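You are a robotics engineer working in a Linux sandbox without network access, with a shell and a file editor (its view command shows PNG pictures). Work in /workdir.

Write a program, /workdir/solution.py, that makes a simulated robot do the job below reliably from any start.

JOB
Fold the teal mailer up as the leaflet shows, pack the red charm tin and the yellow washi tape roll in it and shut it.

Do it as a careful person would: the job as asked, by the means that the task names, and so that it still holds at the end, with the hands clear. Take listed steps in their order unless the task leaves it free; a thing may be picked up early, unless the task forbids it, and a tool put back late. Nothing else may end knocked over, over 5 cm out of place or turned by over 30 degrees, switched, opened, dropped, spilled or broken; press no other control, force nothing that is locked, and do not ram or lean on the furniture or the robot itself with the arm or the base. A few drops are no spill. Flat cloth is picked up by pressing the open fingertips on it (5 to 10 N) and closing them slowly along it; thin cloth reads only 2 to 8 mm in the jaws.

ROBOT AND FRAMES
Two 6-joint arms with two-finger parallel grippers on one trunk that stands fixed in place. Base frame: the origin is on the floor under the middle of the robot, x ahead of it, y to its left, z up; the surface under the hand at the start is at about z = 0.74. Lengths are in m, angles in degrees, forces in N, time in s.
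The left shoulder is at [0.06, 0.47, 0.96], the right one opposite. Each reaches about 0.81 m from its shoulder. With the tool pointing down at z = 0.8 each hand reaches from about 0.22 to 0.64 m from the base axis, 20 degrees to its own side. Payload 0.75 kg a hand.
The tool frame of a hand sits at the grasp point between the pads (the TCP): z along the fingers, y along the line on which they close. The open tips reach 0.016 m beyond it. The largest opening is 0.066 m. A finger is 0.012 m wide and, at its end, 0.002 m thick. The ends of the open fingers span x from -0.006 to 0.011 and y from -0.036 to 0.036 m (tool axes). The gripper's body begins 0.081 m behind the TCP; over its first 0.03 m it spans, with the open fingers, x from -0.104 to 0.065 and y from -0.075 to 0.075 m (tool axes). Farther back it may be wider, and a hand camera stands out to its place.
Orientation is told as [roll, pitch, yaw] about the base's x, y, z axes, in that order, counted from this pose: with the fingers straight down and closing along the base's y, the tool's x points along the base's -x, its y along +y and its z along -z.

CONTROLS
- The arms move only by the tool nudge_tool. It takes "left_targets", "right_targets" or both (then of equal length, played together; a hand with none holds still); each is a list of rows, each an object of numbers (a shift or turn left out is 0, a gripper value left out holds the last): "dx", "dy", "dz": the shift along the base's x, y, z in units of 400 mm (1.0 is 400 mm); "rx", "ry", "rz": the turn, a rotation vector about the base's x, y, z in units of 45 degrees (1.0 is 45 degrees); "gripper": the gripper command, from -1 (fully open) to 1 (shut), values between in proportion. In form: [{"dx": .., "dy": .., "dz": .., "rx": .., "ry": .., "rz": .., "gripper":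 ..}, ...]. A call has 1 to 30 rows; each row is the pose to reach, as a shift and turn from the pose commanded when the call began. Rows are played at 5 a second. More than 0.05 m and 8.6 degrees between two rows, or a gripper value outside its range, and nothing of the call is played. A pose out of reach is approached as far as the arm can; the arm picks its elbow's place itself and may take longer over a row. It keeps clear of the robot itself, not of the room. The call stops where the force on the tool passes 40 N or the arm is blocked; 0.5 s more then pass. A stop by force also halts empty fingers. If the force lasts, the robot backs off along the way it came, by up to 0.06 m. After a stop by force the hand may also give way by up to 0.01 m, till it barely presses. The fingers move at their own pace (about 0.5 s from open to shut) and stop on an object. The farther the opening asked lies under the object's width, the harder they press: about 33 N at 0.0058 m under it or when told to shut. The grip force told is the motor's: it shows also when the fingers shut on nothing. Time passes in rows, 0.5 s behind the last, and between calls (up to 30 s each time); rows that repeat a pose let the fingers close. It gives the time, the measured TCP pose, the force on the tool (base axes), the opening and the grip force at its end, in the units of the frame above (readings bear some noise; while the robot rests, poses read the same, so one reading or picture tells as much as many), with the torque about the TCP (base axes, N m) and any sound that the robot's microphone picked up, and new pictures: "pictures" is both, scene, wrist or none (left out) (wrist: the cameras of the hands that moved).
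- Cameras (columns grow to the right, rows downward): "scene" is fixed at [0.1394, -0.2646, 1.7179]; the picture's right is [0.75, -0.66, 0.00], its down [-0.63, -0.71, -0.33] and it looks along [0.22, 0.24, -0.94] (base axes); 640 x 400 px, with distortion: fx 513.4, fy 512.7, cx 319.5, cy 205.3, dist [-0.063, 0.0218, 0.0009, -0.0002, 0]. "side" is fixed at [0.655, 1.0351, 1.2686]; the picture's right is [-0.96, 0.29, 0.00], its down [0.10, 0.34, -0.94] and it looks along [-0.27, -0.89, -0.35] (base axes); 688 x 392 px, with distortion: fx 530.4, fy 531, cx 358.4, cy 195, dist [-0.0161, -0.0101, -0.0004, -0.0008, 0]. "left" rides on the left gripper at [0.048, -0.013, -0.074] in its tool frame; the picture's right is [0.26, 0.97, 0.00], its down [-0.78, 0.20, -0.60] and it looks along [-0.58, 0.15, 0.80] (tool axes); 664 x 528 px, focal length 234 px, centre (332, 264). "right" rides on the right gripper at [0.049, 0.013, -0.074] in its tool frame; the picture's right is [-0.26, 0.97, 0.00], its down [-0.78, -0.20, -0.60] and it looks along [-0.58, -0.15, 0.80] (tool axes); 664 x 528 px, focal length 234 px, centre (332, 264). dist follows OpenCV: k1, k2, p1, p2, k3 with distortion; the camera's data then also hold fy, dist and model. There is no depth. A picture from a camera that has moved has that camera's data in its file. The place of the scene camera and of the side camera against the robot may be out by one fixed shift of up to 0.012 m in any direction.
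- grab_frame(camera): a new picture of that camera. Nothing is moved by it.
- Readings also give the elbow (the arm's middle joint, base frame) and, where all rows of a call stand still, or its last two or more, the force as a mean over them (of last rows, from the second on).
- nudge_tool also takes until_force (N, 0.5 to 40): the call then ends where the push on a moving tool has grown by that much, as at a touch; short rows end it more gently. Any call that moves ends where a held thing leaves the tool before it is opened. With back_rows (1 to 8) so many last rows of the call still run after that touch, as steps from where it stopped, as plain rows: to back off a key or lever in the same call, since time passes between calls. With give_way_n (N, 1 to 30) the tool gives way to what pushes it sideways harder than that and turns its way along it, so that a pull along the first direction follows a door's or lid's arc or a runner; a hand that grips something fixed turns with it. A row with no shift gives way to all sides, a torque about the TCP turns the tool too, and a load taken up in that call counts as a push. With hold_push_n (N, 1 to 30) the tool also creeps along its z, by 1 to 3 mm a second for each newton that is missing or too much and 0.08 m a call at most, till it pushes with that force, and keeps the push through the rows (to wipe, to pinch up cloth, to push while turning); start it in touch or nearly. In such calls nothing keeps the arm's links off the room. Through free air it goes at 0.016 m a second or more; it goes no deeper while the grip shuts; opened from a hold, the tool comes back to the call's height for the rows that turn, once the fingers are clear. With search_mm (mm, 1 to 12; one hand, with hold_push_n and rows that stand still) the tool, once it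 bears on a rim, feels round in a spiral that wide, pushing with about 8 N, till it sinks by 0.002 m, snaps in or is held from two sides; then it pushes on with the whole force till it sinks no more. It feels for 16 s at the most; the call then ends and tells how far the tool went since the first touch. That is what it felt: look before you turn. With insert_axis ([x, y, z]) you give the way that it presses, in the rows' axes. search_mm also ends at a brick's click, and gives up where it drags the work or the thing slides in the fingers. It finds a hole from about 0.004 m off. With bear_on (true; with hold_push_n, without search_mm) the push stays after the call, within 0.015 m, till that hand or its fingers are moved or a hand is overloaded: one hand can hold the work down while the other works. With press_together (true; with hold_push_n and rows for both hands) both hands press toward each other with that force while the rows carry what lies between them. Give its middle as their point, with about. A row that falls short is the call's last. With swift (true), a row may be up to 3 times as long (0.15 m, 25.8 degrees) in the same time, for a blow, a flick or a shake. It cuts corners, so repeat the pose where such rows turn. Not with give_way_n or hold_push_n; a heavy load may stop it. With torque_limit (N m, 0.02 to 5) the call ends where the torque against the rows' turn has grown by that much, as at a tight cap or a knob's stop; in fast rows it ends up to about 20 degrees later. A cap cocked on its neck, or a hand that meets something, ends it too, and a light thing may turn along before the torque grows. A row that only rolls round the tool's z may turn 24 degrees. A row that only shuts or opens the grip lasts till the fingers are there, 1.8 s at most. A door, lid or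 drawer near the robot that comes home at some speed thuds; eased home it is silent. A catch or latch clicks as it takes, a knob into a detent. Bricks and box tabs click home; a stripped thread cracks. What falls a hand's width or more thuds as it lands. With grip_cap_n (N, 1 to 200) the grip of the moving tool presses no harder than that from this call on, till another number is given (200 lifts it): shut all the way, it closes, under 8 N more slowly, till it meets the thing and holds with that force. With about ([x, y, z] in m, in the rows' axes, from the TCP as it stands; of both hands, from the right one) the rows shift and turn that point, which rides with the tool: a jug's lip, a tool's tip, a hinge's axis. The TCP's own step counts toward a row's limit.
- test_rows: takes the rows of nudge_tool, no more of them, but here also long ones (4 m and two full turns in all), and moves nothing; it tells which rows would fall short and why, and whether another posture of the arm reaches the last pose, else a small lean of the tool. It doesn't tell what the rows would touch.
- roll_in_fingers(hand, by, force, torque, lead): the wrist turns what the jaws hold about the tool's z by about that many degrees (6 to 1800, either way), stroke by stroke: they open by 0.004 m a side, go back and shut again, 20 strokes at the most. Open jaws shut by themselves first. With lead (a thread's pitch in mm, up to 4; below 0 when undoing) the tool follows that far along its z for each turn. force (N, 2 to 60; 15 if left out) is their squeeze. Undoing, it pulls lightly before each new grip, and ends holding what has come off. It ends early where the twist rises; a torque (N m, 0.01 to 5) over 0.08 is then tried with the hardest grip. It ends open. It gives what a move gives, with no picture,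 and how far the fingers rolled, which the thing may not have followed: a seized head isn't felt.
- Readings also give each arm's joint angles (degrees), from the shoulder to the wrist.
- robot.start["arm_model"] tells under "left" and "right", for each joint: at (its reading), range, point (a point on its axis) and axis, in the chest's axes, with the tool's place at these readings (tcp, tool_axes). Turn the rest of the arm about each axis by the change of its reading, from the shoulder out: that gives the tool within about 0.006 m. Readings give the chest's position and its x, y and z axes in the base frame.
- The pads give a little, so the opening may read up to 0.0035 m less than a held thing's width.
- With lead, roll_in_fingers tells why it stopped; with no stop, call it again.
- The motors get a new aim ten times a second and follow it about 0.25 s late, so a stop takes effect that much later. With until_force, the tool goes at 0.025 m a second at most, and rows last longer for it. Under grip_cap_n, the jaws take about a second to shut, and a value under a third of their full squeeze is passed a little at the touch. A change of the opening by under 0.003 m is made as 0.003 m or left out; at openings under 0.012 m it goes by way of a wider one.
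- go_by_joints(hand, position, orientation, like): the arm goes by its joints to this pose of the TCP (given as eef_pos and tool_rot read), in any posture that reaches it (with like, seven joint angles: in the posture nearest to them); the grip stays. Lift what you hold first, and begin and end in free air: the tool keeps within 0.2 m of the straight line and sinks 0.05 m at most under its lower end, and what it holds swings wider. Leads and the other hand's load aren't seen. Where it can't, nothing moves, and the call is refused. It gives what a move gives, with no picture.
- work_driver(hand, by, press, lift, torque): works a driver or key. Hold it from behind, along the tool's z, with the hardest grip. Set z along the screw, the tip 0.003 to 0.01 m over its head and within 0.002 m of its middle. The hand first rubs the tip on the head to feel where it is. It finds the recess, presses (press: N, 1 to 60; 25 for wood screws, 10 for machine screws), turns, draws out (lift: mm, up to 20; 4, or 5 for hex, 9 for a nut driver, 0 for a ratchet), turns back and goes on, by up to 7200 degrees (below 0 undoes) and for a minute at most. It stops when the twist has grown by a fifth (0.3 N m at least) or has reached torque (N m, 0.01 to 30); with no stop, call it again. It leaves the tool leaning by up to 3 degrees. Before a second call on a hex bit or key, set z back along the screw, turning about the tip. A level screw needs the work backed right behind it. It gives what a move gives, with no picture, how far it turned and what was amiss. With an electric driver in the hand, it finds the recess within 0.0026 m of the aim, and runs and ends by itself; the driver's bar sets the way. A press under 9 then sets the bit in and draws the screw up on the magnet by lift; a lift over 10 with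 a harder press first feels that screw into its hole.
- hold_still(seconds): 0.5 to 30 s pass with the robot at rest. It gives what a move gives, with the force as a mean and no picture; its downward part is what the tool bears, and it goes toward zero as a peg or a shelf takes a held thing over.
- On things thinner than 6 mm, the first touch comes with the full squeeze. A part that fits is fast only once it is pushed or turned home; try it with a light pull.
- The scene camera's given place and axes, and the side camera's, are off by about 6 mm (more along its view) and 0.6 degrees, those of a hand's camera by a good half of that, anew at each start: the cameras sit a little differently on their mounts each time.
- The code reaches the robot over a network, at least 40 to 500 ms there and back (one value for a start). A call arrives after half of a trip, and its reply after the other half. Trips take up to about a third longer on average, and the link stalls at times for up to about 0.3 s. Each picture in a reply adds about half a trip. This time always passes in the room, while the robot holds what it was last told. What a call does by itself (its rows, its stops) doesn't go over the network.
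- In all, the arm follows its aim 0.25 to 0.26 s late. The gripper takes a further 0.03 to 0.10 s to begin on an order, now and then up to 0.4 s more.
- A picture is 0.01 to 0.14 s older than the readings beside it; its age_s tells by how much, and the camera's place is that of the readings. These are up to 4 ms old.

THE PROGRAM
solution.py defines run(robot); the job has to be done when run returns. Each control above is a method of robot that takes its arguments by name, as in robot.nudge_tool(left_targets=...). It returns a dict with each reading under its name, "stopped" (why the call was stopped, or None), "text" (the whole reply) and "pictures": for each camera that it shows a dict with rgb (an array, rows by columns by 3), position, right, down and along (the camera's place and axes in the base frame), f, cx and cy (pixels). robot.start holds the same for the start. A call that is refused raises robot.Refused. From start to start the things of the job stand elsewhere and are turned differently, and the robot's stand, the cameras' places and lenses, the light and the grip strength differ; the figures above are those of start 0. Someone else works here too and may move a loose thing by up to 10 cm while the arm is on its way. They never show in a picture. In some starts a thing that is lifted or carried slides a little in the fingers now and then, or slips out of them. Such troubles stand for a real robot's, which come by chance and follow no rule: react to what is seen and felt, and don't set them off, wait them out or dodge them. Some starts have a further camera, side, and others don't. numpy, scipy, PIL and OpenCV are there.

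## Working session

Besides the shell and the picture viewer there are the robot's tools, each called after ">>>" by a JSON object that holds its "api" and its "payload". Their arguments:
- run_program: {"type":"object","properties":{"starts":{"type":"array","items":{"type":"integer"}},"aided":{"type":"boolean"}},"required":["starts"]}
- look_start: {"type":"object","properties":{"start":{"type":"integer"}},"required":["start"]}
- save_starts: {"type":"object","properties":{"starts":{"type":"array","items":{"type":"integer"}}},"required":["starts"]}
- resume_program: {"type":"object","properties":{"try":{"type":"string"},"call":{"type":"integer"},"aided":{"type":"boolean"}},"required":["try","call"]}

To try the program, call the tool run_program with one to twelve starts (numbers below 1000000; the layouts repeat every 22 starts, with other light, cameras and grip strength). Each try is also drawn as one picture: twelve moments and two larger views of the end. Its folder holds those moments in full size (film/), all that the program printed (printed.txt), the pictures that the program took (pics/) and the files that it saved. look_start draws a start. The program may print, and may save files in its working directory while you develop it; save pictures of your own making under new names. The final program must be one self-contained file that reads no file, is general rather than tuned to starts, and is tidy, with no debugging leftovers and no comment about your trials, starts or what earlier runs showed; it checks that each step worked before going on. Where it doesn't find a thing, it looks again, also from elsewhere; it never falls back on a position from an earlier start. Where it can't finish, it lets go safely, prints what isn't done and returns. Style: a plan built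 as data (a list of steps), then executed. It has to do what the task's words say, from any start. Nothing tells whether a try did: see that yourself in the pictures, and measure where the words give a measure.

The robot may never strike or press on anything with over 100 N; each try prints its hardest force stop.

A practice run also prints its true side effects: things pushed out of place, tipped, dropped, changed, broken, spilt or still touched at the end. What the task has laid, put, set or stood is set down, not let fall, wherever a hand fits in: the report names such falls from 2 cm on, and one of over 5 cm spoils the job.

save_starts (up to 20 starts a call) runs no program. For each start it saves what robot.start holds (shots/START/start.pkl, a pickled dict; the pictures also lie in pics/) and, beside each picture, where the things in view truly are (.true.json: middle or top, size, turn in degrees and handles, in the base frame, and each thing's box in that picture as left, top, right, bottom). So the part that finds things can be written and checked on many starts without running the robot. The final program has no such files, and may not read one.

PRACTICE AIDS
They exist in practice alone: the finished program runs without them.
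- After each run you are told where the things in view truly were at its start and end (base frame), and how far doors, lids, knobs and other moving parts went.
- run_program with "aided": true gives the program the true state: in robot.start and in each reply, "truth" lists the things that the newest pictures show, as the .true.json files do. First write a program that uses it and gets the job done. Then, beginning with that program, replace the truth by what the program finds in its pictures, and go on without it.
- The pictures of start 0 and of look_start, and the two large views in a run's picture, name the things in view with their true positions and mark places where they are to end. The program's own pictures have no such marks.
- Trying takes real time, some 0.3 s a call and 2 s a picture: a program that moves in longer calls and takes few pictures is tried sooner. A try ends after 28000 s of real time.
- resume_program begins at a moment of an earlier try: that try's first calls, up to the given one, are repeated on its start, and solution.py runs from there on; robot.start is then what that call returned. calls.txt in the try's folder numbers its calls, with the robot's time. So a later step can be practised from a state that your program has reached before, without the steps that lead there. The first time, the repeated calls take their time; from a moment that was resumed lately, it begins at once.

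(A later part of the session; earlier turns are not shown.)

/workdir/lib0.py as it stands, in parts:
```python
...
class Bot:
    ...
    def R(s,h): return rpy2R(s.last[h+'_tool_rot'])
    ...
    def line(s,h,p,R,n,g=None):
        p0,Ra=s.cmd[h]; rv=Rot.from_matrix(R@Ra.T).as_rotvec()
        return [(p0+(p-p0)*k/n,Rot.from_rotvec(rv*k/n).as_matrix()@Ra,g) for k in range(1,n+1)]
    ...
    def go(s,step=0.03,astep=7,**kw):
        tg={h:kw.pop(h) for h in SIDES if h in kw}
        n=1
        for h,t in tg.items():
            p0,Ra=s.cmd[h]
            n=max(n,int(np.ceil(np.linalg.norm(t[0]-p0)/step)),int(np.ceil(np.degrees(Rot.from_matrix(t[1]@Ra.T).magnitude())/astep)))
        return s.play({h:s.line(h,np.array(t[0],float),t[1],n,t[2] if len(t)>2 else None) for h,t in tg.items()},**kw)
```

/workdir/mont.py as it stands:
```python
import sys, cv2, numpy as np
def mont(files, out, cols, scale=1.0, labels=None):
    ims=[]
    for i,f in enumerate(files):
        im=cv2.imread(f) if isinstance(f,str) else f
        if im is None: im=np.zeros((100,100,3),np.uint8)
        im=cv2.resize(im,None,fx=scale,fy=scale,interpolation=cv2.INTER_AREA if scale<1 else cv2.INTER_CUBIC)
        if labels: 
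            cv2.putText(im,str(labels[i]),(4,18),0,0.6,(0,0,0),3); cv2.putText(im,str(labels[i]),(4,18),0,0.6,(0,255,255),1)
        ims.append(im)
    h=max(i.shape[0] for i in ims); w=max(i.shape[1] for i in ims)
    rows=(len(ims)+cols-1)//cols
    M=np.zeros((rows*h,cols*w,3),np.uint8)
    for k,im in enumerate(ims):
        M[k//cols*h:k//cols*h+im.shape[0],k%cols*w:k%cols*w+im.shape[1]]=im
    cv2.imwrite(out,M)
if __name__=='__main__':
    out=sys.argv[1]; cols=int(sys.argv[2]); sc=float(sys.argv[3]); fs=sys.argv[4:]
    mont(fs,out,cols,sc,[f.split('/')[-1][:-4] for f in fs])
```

View /workdir/runs/003_start16/film.png

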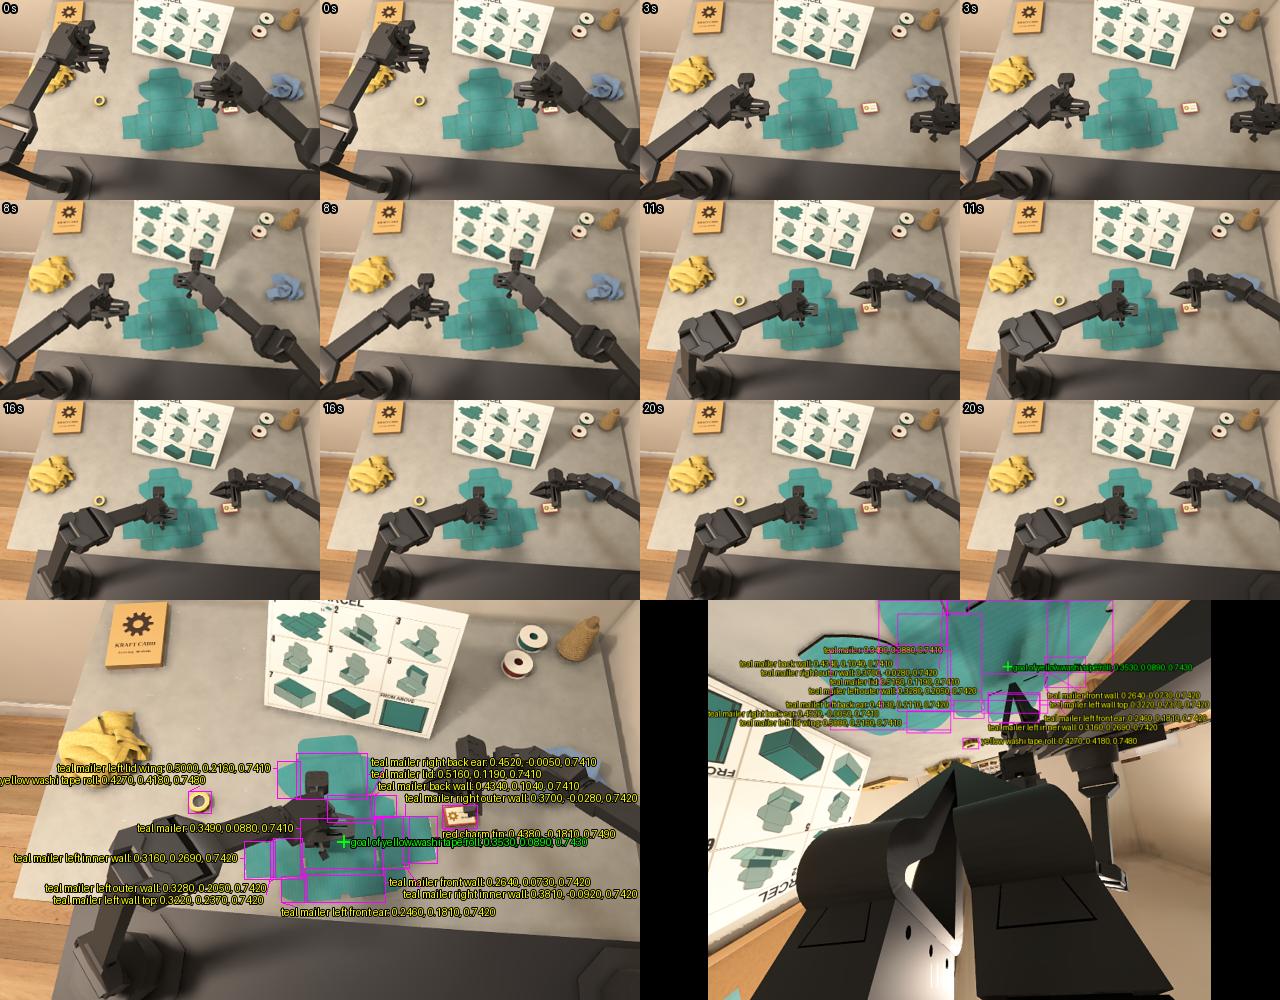

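```bash
cd /workdir; p=runs/003_start16/pics; python3 mont.py v/a.png 2 1.3 $p/002_right.png $p/005_left.png $p/007_left.png $p/011_side.png; python3 -c "
from mont import *
mont([f'shots/{i}/pics/000_side.png' for i in [2,7,8,13,17,18]],'v/b.png',2,1.0,[2,7,8,13,17,18])"; for i in 2 7 8 13 17 18; do cat shots/$i/pics/000_side.json | cut -c1-50; echo; done
```

```text
{"position": [-0.1921, 0.4042, 1.1616], "right": [

{"position": [0.7974, 0.8012, 1.1823], "right": [-

{"position": [0.3291, 0.8614, 1.1061], "right": [-

{"position": [0.4243, 0.8182, 1.2402], "right": [-

{"position": [0.5304, 0.7611, 1.1465], "right": [-

{"position": [0.7622, 0.6509, 1.2262], "right": [-
```

View /workdir/v/a.png

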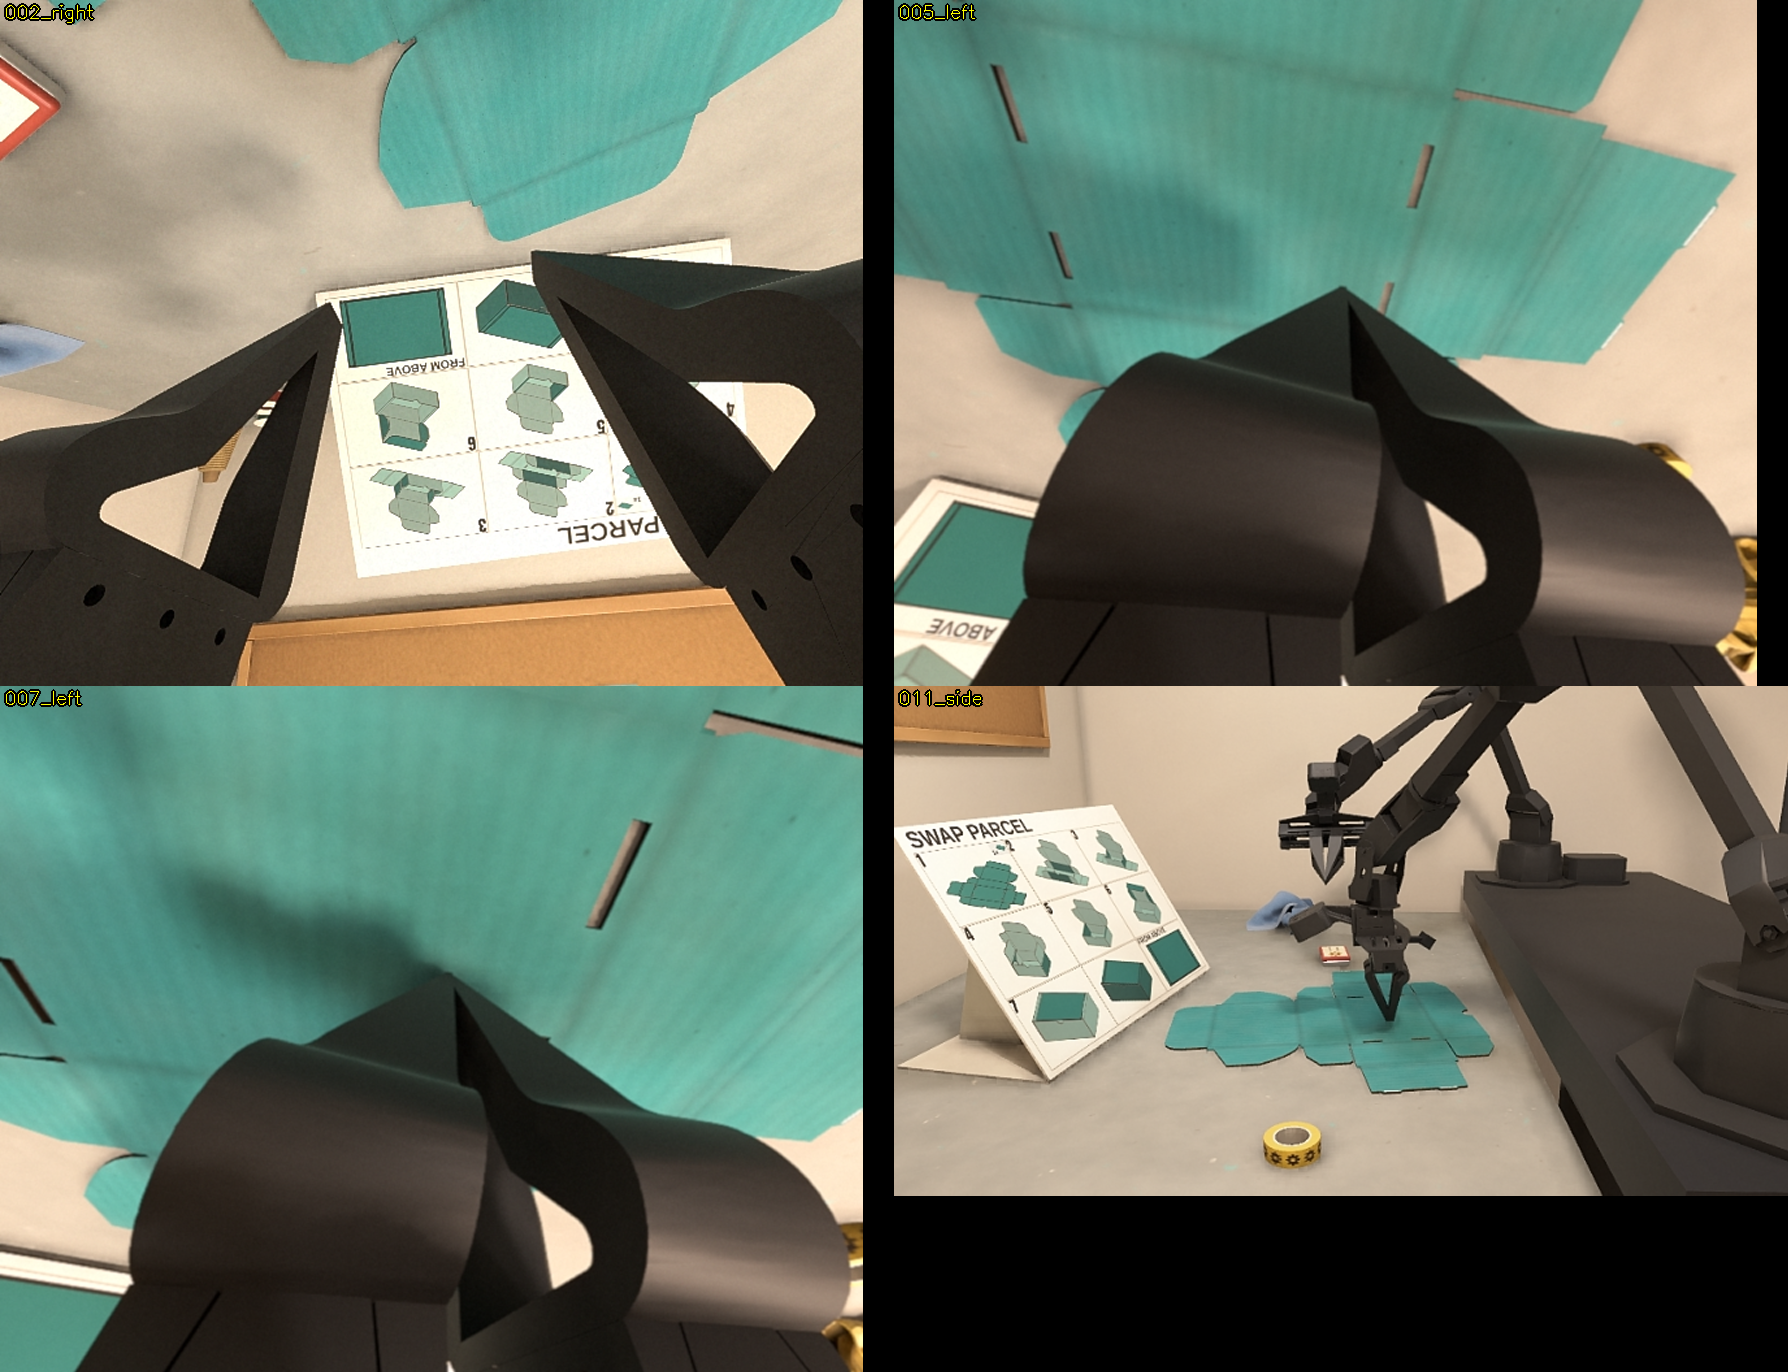

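View /workdir/v/b.png

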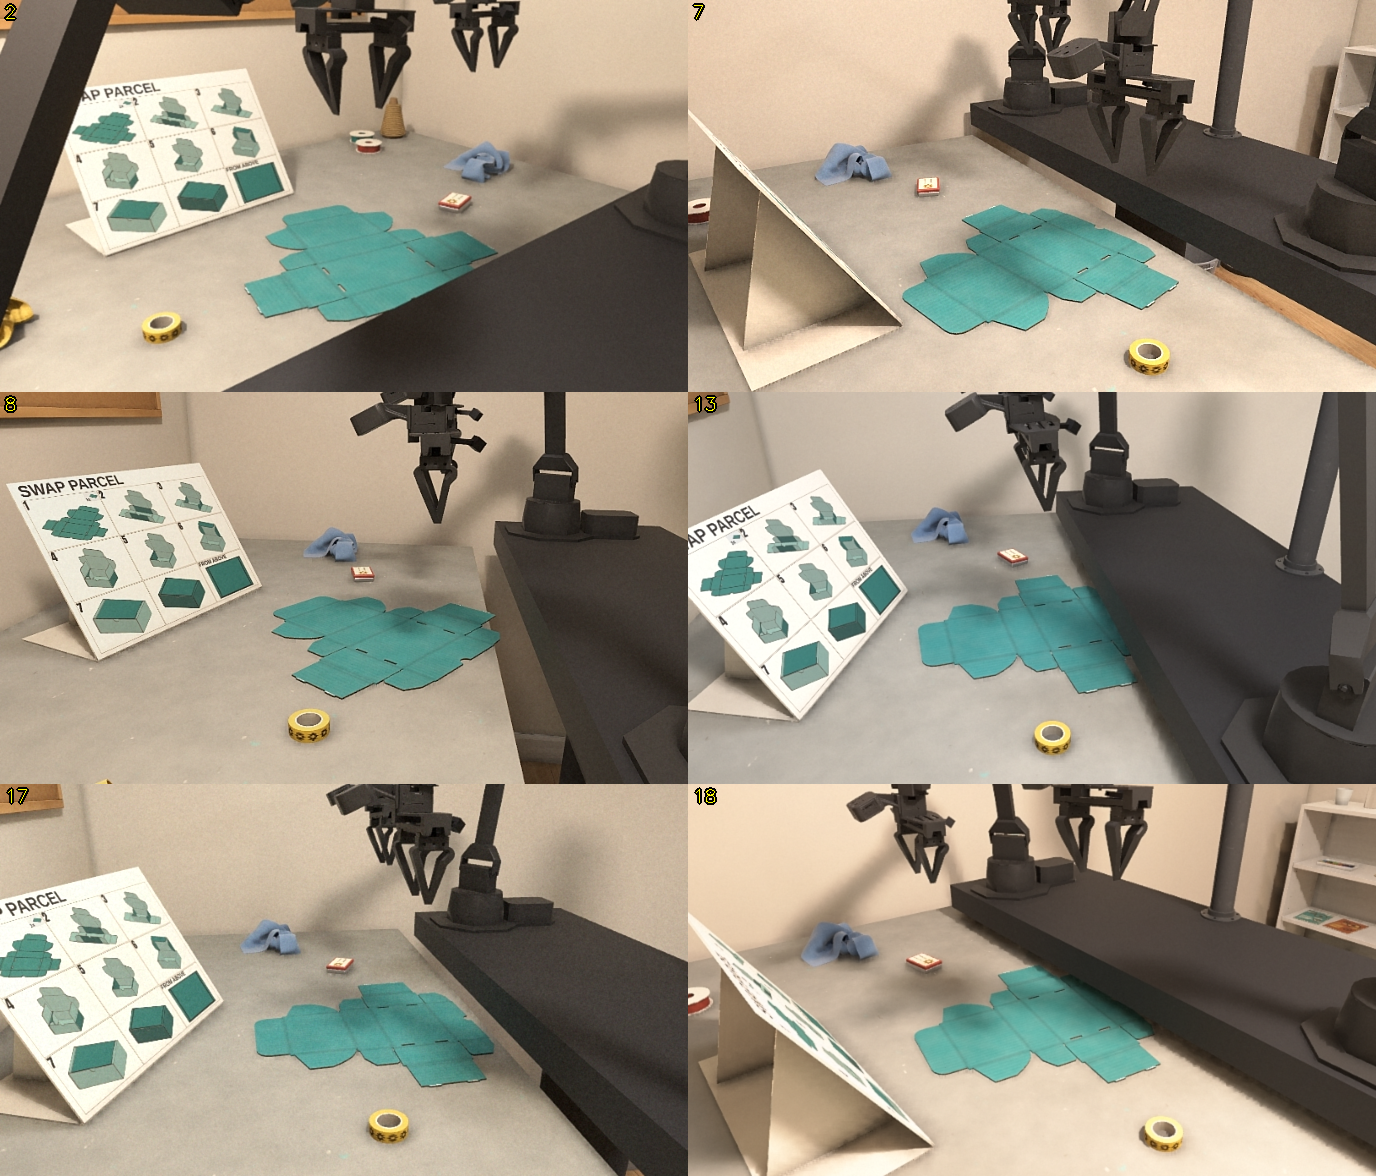

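```bash
cd /workdir; cat > util.py <<'E'
import json, cv2, numpy as np, glob, pickle
from mont import mont
def loadpic(base):
    c=json.load(open(base+'.json'))
    c={k:(np.array(v) if isinstance(v,list) else v) for k,v in c.items()}
    c['rgb']=cv2.imread(base+'.png')[:,:,::-1].copy()
    return c
def project(c,P):
    P=np.asarray(P,float); d=P-c['position']
    z=d@c['along']; x=d@c['right']/z; y=d@c['down']/z
    if 'dist' in c:
        k1,k2,p1,p2,k3=c['dist']; r2=x*x+y*y; s=1+r2*(k1+r2*(k2+r2*k3))
        x,y=x*s+2*p1*x*y+p2*(r2+2*x*x), y*s+p1*(r2+2*y*y)+2*p2*x*y
    return np.stack([c['f']*x+c['cx'],c.get('fy',c['f'])*y+c['cy']],-1)
def topdown(c,z=0.743,x0=0.05,x1=0.85,y0=-0.6,y1=0.6,res=0.002):
    xs=np.arange(x1,x0,-res); ys=np.arange(y1,y0,-res)
    X,Y=np.meshgrid(xs,ys,indexing='ij')
    uv=project(c,np.stack([X,Y,np.full_like(X,z)],-1)).astype(np.float32)
    return cv2.remap(c['rgb'],uv[...,0],uv[...,1],cv2.INTER_CUBIC)
def truth(i):
    T={}
    for f in glob.glob(f'shots/{i}/pics/*.true.json'):
        for t in json.load(open(f))['things']: T[t['name']]=t
    return T
E
python3 -c "
from util import *
ims=[]
for i in range(22):
    c=loadpic(f'shots/{i}/pics/000_scene'); im=topdown(c,res=0.003)[:,:,::-1].copy()
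    for x in np.arange(0.1,0.85,0.1): cv2.line(im,(0,int((0.85-x)/0.003)),(400,int((0.85-x)/0.003)),(0,0,255) if abs(x-0.2)<.01 or abs(x-0.6)<.01 else (90,90,90),1)
    cv2.line(im,(200,0),(200,300),(90,90,90),1)
    ims.append(im)
mont(ims,'v/a.png',4,1.0,list(range(22)))
im=topdown(loadpic('shots/14/pics/000_scene'),z=0.833,x0=-0.1,x1=0.3,res=0.002)
print([ (round(0.3-0.002*r,3),im[r,300].tolist()) for r in range(45,70,2)])
"
```

```text
[(0.21, [106, 100, 86]), (0.206, [108, 100, 86]), (0.202, [110, 101, 87]), (0.198, [111, 101, 88]), (0.194, [107, 99, 84]), (0.19, [106, 96, 84]), (0.186, [103, 94, 82]), (0.182, [100, 92, 82]), (0.178, [67, 60, 54]), (0.174, [62, 57, 54]), (0.17, [63, 58, 55]), (0.166, [62, 57, 53]), (0.162, [62, 57, 53])]
```

View /workdir/v/a.png

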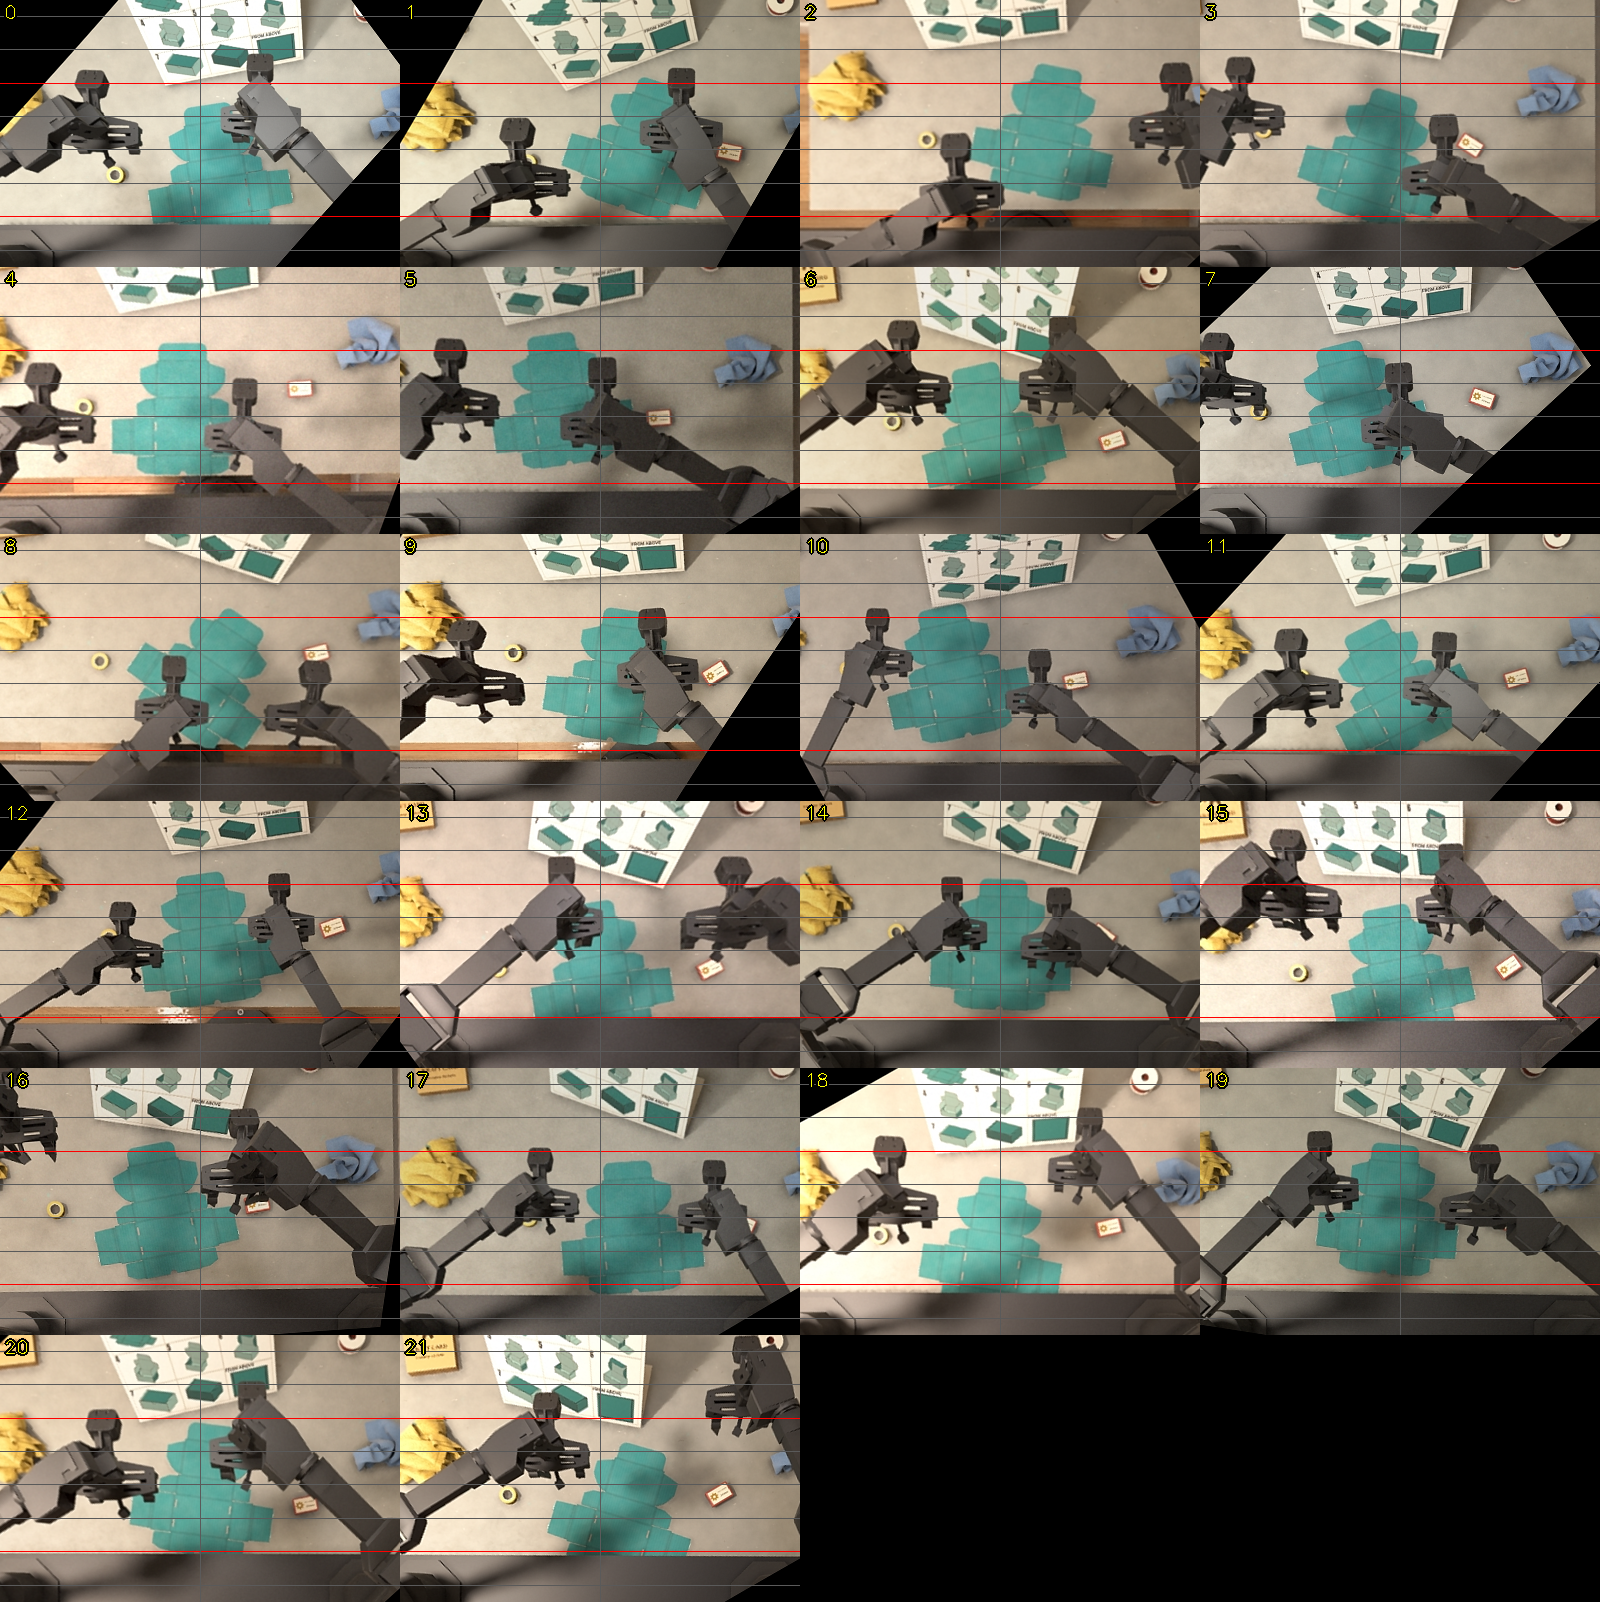

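```bash
cd /workdir; cat > kin.py <<'E'
import numpy as np
from scipy.spatial.transform import Rotation as Rot
R0=np.diag([-1.,1.,-1.])
def rot(ax,deg):
    ax=np.asarray(ax,float); return Rot.from_rotvec(ax/np.linalg.norm(ax)*np.radians(deg)).as_matrix()
def rpy2R(r): return Rot.from_euler('xyz',r,degrees=True).as_matrix()@R0
SH={'left':np.array([0.06,0.47,0.96]),'right':np.array([0.06,-0.47,0.96])}
L1,L2,L3=0.3059,0.3003,0.1997
def ik(h,p,R):
    """joint angles (q1,q2,q4,q5,q6,q7) with q6>=0, and wrist distance"""
    w=p-L3*R[:,2]-SH[h]; az=np.arctan2(w[1],w[0]); r=np.hypot(w[0],w[1]); d=np.linalg.norm(w)
    dd=min(d,L1+L2-1e-6)
    a=np.arctan2(r,w[2])-np.arccos((L1**2+dd**2-L2**2)/(2*L1*dd))
    b=np.arctan2(r,w[2])+np.arccos((L2**2+dd**2-L1**2)/(2*L2*dd))
    q2=np.degrees(a)-11.31; q4=np.degrees(b)-q2
    F=rot([0,0,1],np.degrees(az))@rot([0,1,0],np.degrees(b))
    q5,q6,q7=Rot.from_matrix(F.T@R).as_euler('ZYZ',degrees=True)
    s=-1 if h=='left' else 1
    return np.array([s*np.degrees(az),q2,q4,s*q5,q6,s*q7]),d
if __name__=='__main__':
    np.set_printoptions(precision=1,suppress=True)
    print(ik('left',np.array([0.3364,0.106,0.9892]),rpy2R([0.8,0.5,-0.2])))
    print(ik('right',np.array([0.4363,-0.0681,0.903]),rpy2R([3.0,-52.7,88.6])))
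    print(ik('right',np.array([0.489,0.0231,0.9016]),rpy2R([0.3,-28.5,0.3])))
    print(ik('left',np.array([0.3488,0.1324,0.7578]),rpy2R([0.4,-.5,0.1])))
E
python3 kin.py
cat > e2.py <<'E'
def run(robot):
    b=Bot(robot)
    b.go(left=(np.array([0.30,0.25,0.95]),R0),right=(np.array([0.35,-0.25,0.95]),R0))
    Rr=rot([0,0,1],90)@rot([0,1,0],-75)@R0
    b.go(left=(np.array([0.38,0.0,0.86]),R0,1),right=(np.array([0.38,-0.11,0.90]),Rr),pictures='wrist')
    print(b.last['text'])
    b.go(left=(np.array([0.38,0.0,0.86]),rot([0,0,1],-90)@R0,1))
    b.go(right=(np.array([0.38,-0.11,0.90]),Rr),pictures='wrist')
    print(b.last['text'])
    b.go(left=(np.array([0.38,0.0,0.86]),rot([0,0,1],-90)@R0,-1))
    b.go(right=(np.array([0.38,-0.11,0.90]),Rr),pictures='wrist')
    print(b.last['text'])
E
cat lib0.py e2.py > solution.py
```

```text
(array([52.8, 20.6, 75.3, -0.1, 85. , 52.6]), np.float64(0.5140804679056177))
(array([  32.4,   30.2,   93.2,   67.5,   48.3, -102.1]), np.float64(0.4579773466413154))
(array([ 55.8,  64.9,  16.6, -23.2,  81.9,  55.4]), np.float64(0.6055635963429111))
(array([49.7, 36.6, 97.1, -0.9, 46.3, 50.5]), np.float64(0.4442169905757096))
```

>>> {"api": "run_program", "payload": {"starts": [19]}}

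```text
start 19: the program ran to its end; ended at 12 s after 6 calls; force stops 0; side effects: none; picture: runs/004_start19/film.png
truly, at the start (base frame, m): teal mailer middle [0.351, 0.036, 0.741], turned -95.0 degrees; red charm tin middle [0.399, -0.3, 0.749], turned -104.0 degrees; teal mailer inside top [0.355, 0.035, 0.743], turned -95.0 degrees; yellow washi tape roll middle [0.412, 0.369, 0.748], turned -105.0 degrees; teal mailer left wall top middle [0.363, 0.186, 0.741], turned to 0.0 degrees (shut 90.0, open 0.0); teal mailer left inner wall middle [0.366, 0.218, 0.741], turned to 0.0 degrees (shut 90.0, open 0.0); teal mailer left outer wall middle [0.361, 0.153, 0.741], turned to -0.0 degrees (shut 90.0, open 0.0); teal mailer left back ear middle [0.444, 0.138, 0.741], turned to 0.0 degrees (shut 90.0, open 0.0); teal mailer left front ear middle [0.275, 0.152, 0.741], turned to -0.0 degrees (shut 90.0, open 0.0); teal mailer left lid wing middle [0.53, 0.12, 0.741], turned to 0.0 degrees (shut 90.0, open 0.0); teal mailer back wall middle [0.437, 0.029, 0.741], turned to -0.0 degrees (shut 90.0, open 0.0); teal mailer front wall middle [0.265, 0.043, 0.741], turned to 0.0 degrees (shut 90.0, open 0.0); teal mailer right wall top middle [0.338, -0.115, 0.741], turned to 0.0 degrees (shut 90.0, open 0.0); teal mailer right inner wall middle [0.336, -0.147, 0.741], turned to 0.0 degrees (shut 90.0, open 0.0); teal mailer right outer wall middle [0.341, -0.082, 0.741], turned to -0.0 degrees (shut 90.0, open 0.0); teal mailer right front ear middle [0.257, -0.067, 0.741], turned to -0.0 degrees (shut 90.0, open 0.0)
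truly, at the end (base frame, m): teal mailer middle [0.351, 0.036, 0.741], turned -95.0 degrees; red charm tin middle [0.399, -0.3, 0.749], turned -104.0 degrees; teal mailer inside top [0.355, 0.035, 0.743], turned -95.0 degrees; yellow washi tape roll middle [0.412, 0.369, 0.748], turned -105.0 degrees; teal mailer back wall middle [0.437, 0.029, 0.741], turned to -0.0 degrees (shut 90.0, open 0.0); teal mailer right outer wall middle [0.341, -0.082, 0.741], turned to -0.0 degrees (shut 90.0, open 0.0); teal mailer right back ear middle [0.426, -0.081, 0.741], turned to 0.0 degrees (shut 90.0, open 0.0); teal mailer right wall top middle [0.338, -0.115, 0.741], turned to 0.0 degrees (shut 90.0, open 0.0); teal mailer right inner wall middle [0.336, -0.147, 0.741], turned to 0.0 degrees (shut 90.0, open 0.0); teal mailer front wall middle [0.265, 0.043, 0.741], turned to 0.0 degrees (shut 90.0, open 0.0); teal mailer lid middle [0.521, 0.022, 0.741], turned to -0.0 degrees (shut 90.0, open 0.0); teal mailer right front ear middle [0.257, -0.067, 0.741], turned to -0.0 degrees (shut 90.0, open 0.0); teal mailer left back ear middle [0.444, 0.138, 0.741], turned to 0.0 degrees (shut 90.0, open 0.0); teal mailer left outer wall middle [0.361, 0.153, 0.741], turned to -0.0 degrees (shut 90.0, open 0.0); teal mailer right lid wing middle [0.513, -0.077, 0.741], turned to 0.0 degrees (shut 90.0, open 0.0); teal mailer left front ear middle [0.275, 0.152, 0.741], turned to -0.0 degrees (shut 90.0, open 0.0)
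truly, parts that move: teal mailer left wall top turns from 90 (shut) to 0 (open) degrees: 0 at the start, 0 to 0 on the way, 0 at the end; teal mailer left inner wall turns from 90 (shut) to 0 (open) degrees: 0 at the start, 0 to 0 on the way, 0 at the end; teal mailer left outer wall turns from 90 (shut) to 0 (open) degrees: -0 at the start, -0 to -0 on the way, -0 at the end; teal mailer left back ear turns from 90 (shut) to 0 (open) degrees: 0 at the start, 0 to 0 on the way, 0 at the end; teal mailer left front ear turns from 90 (shut) to 0 (open) degrees: -0 at the start, -0 to -0 on the way, -0 at the end; teal mailer left lid wing turns from 90 (shut) to 0 (open) degrees: 0 at the start, 0 to 0 on the way, 0 at the end; teal mailer back wall turns from 90 (shut) to 0 (open) degrees: -0 at the start, -0 to -0 on the way, -0 at the end; teal mailer front wall turns from 90 (shut) to 0 (open) degrees: 0 at the start, 0 to 0 on the way, 0 at the end
clock: 5.7
left_eef_pos: [0.3794, 0.0031, 0.8594]
left_tool_rot: [0.2, -0.2, -0.1]
left_wrist_force: [-7.7, 11.1, -0.4]
left_moment: [-0.17, -0.03, 0.0]
left_width: 0.0
left_grasp_force: 20.8
left_joint angles: [55.7, 50.5, 0.0, 48.2, -0.2, 81.3, 55.6]
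left_elbow: [0.2119, 0.2469, 1.1052]
right_eef_pos: [0.3759, -0.1114, 0.9019]
right_tool_rot: [4.8, -74.9, 85.9]
right_wrist_force: [-6.3, -1.9, 3.1]
right_moment: [-0.08, 0.0, -0.14]
right_width: 0.0661
right_grasp_force: 0.0
right_joint angles: [27.4, 26.9, 0.0, 118.5, 103.5, 62.7, -143.8]
right_elbow: [0.228, -0.383, 1.201]
left joints allow a turn about the tool's z of: [230.0, -120.0]
right joints allow a turn about the tool's z of: [320.0, -30.0]
chest position: [-0.0001, 0.0001, 0.9601]
chest axes: [[1.0, 0.0, 0.0], [0.0, 1.0, 0.0], [0.0, 0.0, 1.0]]
clock: 9.8
left_eef_pos: [0.3777, 0.0008, 0.8593]
left_tool_rot: [-1.4, -0.1, -89.8]
left_wrist_force: [-7.8, 11.4, -0.6]
left_mean force: [-8.32, 11.88, -0.49]
left_moment: [-0.14, -0.21, 0.01]
left_width: 0.0
left_grasp_force: 21.1
left_joint angles: [55.5, 51.5, 0.0, 46.3, 1.2, 82.9, -34.5]
left_elbow: [0.2139, 0.2459, 1.0998]
right_eef_pos: [0.3764, -0.1109, 0.9022]
right_tool_rot: [4.6, -75.3, 86.4]
right_wrist_force: [-5.1, -1.3, 2.8]
right_mean force: [-5.09, -2.13, 2.86]
right_moment: [-0.16, 0.01, -0.16]
right_width: 0.0661
right_grasp_force: 0.1
right_joint angles: [27.4, 27.2, 0.0, 118.2, 103.4, 63.1, -143.9]
right_elbow: [0.2288, -0.3831, 1.2]
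right joints allow a turn about the tool's z of: [320.0, -30.0]
chest position: [-0.0001, 0.0001, 0.9601]
chest axes: [[1.0, 0.0, 0.0], [0.0, 1.0, 0.0], [0.0, 0.0, 1.0]]
clock: 11.9
left_eef_pos: [0.3782, 0.0005, 0.8575]
left_tool_rot: [-1.4, 0.2, -90.1]
left_wrist_force: [4.7, -5.3, 1.6]
left_mean force: [2.96, -4.58, 1.53]
left_moment: [0.22, 0.09, -0.03]
left_width: 0.0661
left_grasp_force: 0.1
left_joint angles: [55.5, 52.1, 0.0, 45.5, 1.1, 83.3, -34.8]
left_elbow: [0.2151, 0.2449, 1.0971]
right_eef_pos: [0.3766, -0.1108, 0.9023]
right_tool_rot: [4.5, -75.3, 86.5]
right_wrist_force: [-3.7, -1.8, 2.3]
right_mean force: [-4.41, -1.61, 2.92]
right_moment: [-0.1, 0.01, -0.11]
right_width: 0.0661
right_grasp_force: 0.0
right_joint angles: [27.4, 27.2, 0.0, 118.1, 103.4, 63.1, -143.9]
right_elbow: [0.2288, -0.3831, 1.2]
right joints allow a turn about the tool's z of: [320.0, -30.0]
chest position: [-0.0001, 0.0001, 0.9601]
chest axes: [[1.0, 0.0, 0.0], [0.0, 1.0, 0.0], [0.0, 0.0, 1.0]]
```

```bash
cd /workdir; ls runs/004_start19/pics | grep right.png; python3 -c "
from util import *
ims=[]
for n,yy in (('002',-0.010),('005',-0.008),('008',-0.008),('004',-0.008),('006',-0.008)):
    try: c=loadpic(f'runs/004_start19/pics/{n}_right')
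    except: continue
    res=0.0004
    xs=np.arange(0.50,0.26,-res); zs=np.arange(1.06,0.83,-res)
    Z,X=np.meshgrid(zs,xs,indexing='ij')
    uv=project(c,np.stack([X,np.full_like(X,yy),Z],-1)).astype(np.float32)
    im=cv2.remap(c['rgb'],uv[...,0],uv[...,1],cv2.INTER_CUBIC)[:,:,::-1].copy()
    im=(255*(im/255.)**0.6).astype(np.uint8)
    for k in range(0,600,50): cv2.line(im,(0,k),(600,k),(0,200,0),1); cv2.line(im,(k,0),(k,600),(0,200,0),1)
    ims.append(im)
mont(ims,'v/a.png',3,1.0)
"
```

```text
000_right.png
002_right.png
005_right.png
008_right.png
```

View /workdir/v/a.png

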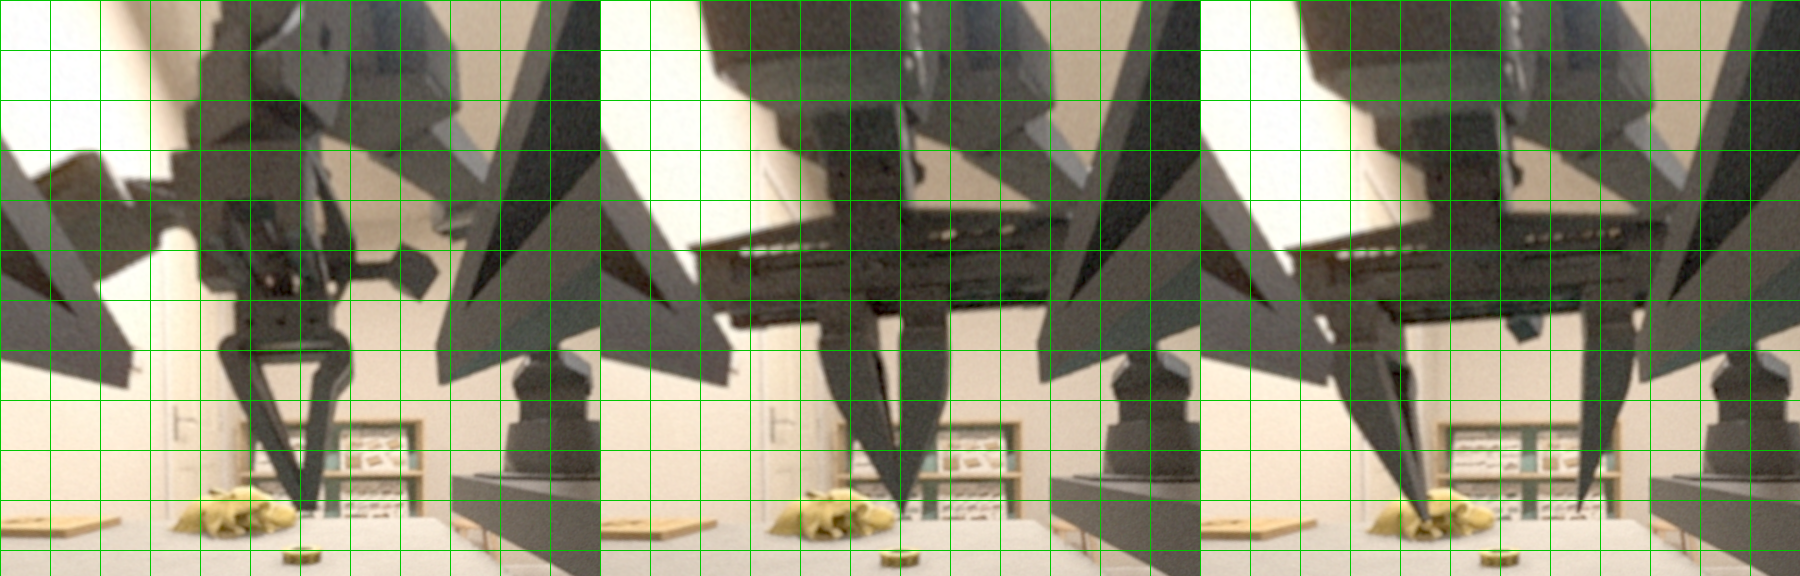

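```bash
cd /workdir; cat > lib1.py <<'E'
import numpy as np, cv2, pickle, time, os
from scipy.spatial.transform import Rotation as Rot
np.set_printoptions(precision=1, suppress=True, linewidth=200)
R0=np.diag([-1.,1.,-1.])
def rpy2R(r): return Rot.from_euler('xyz',r,degrees=True).as_matrix()@R0
def rot(ax,deg):
    ax=np.asarray(ax,float); return Rot.from_rotvec(ax/np.linalg.norm(ax)*np.radians(deg)).as_matrix()
X,Y,Z=np.eye(3)
SIDES=('left','right')
TIP=np.array([0.002,0,0.016])
SHORT={'front wall':'F','back wall':'B','lid':'Lid','tuck flap':'T','left front ear':'eLF','right front ear':'eRF','left back ear':'eLB','right back ear':'eRB','left outer wall':'oL','left wall top':'tL','left inner wall':'iL','right outer wall':'oR','right wall top':'tR','right inner wall':'iR','left lid wing':'wL','right lid wing':'wR'}
def ori(lean_az,lean,spin=0):
    """fingers lean by `lean` deg so that the BODY lies toward azimuth lean_az; spin about the fingers first"""
    ax=rot(Z,lean_az)@Y
    return rot(ax,lean)@rot(Z,spin)@R0
class Bot:
    def __init__(s,robot):
        s.r=robot; s.last=robot.start
        s.cmd={h:(s.pos(h),s.R(h)) for h in SIDES}
        s.truth={}; s.note(s.last); s.frame(); s.off={h:np.zeros(3) for h in SIDES}
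    def frame(s):
        m=s.truth['teal mailer']; s.o=np.array(m['centre'][:2]+[0.74]); s.M=rot(Z,(m['yaw']+180)%180-90)
    def note(s,rep):
        if 'left_eef_pos' in rep: s.last=rep
        s.fresh=[]
        for t in rep.get('truth',[]) or []:
            s.truth[t['name']]=t; s.fresh.append(t['name'])
    def pos(s,h): return np.array(s.last[h+'_eef_pos'])
    def R(s,h): return rpy2R(s.last[h+'_tool_rot'])
    def tip(s,h): return s.M.T@(s.pos(h)+s.R(h)@TIP-s.o)*1000-s.off[h]
    def pose(s,h,p,R,y=0):
        R=s.M@R
        return s.o+s.M@(np.array(p,float)+s.off[h])/1000-R@(TIP+[0,y/1000,0]),R
    def show(s,tag='',hands=SIDES):
        m=s.truth['teal mailer']
        a=' '.join(f"{SHORT[n[12:]]}={s.truth[n]['now']:.0f}" for n in s.fresh if n[12:] in SHORT and abs(s.truth[n]['now'])>0.6)
        d=s.M.T@(np.array(m['centre'])-s.o)*1000
        t=' '.join(f"{h[0]}:{s.tip(h)} f{np.round(s.M.T@s.last[h+'_wrist_force']).astype(int)}" for h in hands)
        print(f"{tag} | {t} | box {np.round(d).astype(int)} {m['yaw']:.0f} t{m['tilt']} | {a}")
    def rows(s,h,path):
        p0,Ra=s.cmd[h]; out=[]
        for p,R,g in path:
            d=(p-p0)/0.4; r=Rot.from_matrix(R@Ra.T).as_rotvec(degrees=True)/45
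            row=dict(dx=d[0],dy=d[1],dz=d[2],rx=r[0],ry=r[1],rz=r[2])
            if g is not None: row['gripper']=g
            out.append({k:float(v) for k,v in row.items()})
        return out
    def play(s,paths,**kw):
        n=max(len(p) for p in paths.values())
        paths={h:p+[p[-1]]*(n-len(p)) for h,p in paths.items()}
        for i in range(0,n,30):
            k2=dict(kw)
            if i+30<n: k2.pop('pictures',None)
            rep=s.r.nudge_tool(**{h+'_targets':s.rows(h,p[i:i+30]) for h,p in paths.items()},**k2)
            s.note(rep)
            for l in rep['text'].split('\n'):
                if 'reach' in l or 'sound' in l or 'heard' in l or 'click' in l: print('  !',l)
            if rep['stopped']:
                if 'as was asked' not in rep['stopped']: print('  STOPPED',rep['stopped'])
                for h,p in paths.items():
                    pts=[s.cmd[h][:2]]+[q[:2] for q in p[i:i+30]]; best=None
                    for (a,Ra),(c,Rc) in zip(pts,pts[1:]):
                        t=np.clip((s.pos(h)-a)@(c-a)/max((c-a)@(c-a),1e-12),0,1); q=a+t*(c-a); e=np.linalg.norm(q-s.pos(h))
                        if best is None or e<best[0]: best=(e,q,Rot.from_rotvec(t*Rot.from_matrix(Rc@Ra.T).as_rotvec()).as_matrix()@Ra)
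                    s.cmd[h]=best[1:]
                break
            for h,p in paths.items():
                s.cmd[h]=p[i:i+30][-1][:2]
                if h+' hand out of reach' in rep['text']: s.cmd[h]=(s.pos(h),s.R(h))
        return rep
    def go(s,step=30,astep=7,**kw):
        """each hand: a waypoint (tip mm in mailer frame, R, grip[, y]) or a list of as many waypoints"""
        tg={h:kw.pop(h) for h in SIDES if h in kw}
        tg={h:(t if isinstance(t,list) else [t]) for h,t in tg.items()}
        N=max(len(t) for t in tg.values()); tg={h:t+[t[-1]]*(N-len(t)) for h,t in tg.items()}
        paths={h:[] for h in tg}; cur=dict(s.cmd)
        for k in range(N):
            n=1; nxt={}
            for h,t in tg.items():
                w=t[k]; nxt[h]=s.pose(h,w[0],w[1],w[3] if len(w)>3 else 0)
                n=max(n,int(np.ceil(np.linalg.norm(nxt[h][0]-cur[h][0])*1000/step)),int(np.ceil(np.degrees(Rot.from_matrix(nxt[h][1]@cur[h][1].T).magnitude())/astep)))
            for h,t in tg.items():
                (p0,Ra),(p,R)=cur[h],nxt[h]; rv=Rot.from_matrix(R@Ra.T).as_rotvec(); g=t[k][2] if len(t[k])>2 else None
                paths[h]+=[(p0+(p-p0)*j/n,Rot.from_rotvec(rv*j/n).as_matrix()@Ra,g) for j in range(1,n+1)]
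                cur[h]=nxt[h]
        return s.play(paths,**kw)
    def shift(s,h,d,n=1,g=None,**kw):
        p,R=s.cmd[h]; d=s.M@np.array(d,float)/1000
        return s.play({h:[(p+d*j/n,R,g) for j in range(1,n+1)]},**kw)
    def snap(s,cam):
        s.note(s.r.grab_frame(camera=cam))
E
cat > e3.py <<'E'
def run(robot):
    b=Bot(robot)
    RL=ori(90,25); RR=ori(-90,30)
    b.go(left=((0,150,150),RL,1),right=((0,-240,120),RR,1),pictures='scene')
    b.go(left=((0,40,20),RL,1),right=((0,-228,20),RR,1)); b.show('above')
    b.shift('left',(0,0,-35),4,until_force=6); b.show('touch L')
    b.shift('left',(0,0,-12),2); b.show('press L')
    b.shift('right',(0,0,-35),4,until_force=6); b.show('touch R')
    b.shift('right',(0,0,-4),1,pictures='both'); b.show('press R')
    for k in range(7):
        b.shift('right',(0,5,0),1); b.show('in')
    b.snap('right'); b.snap('scene')
    for k in range(6):
        b.shift('right',(0,1,5),1); b.show('up')
    b.snap('right'); b.snap('scene'); b.show('end')
E
cat lib1.py e3.py > solution.py
```

```text
(no output)
```

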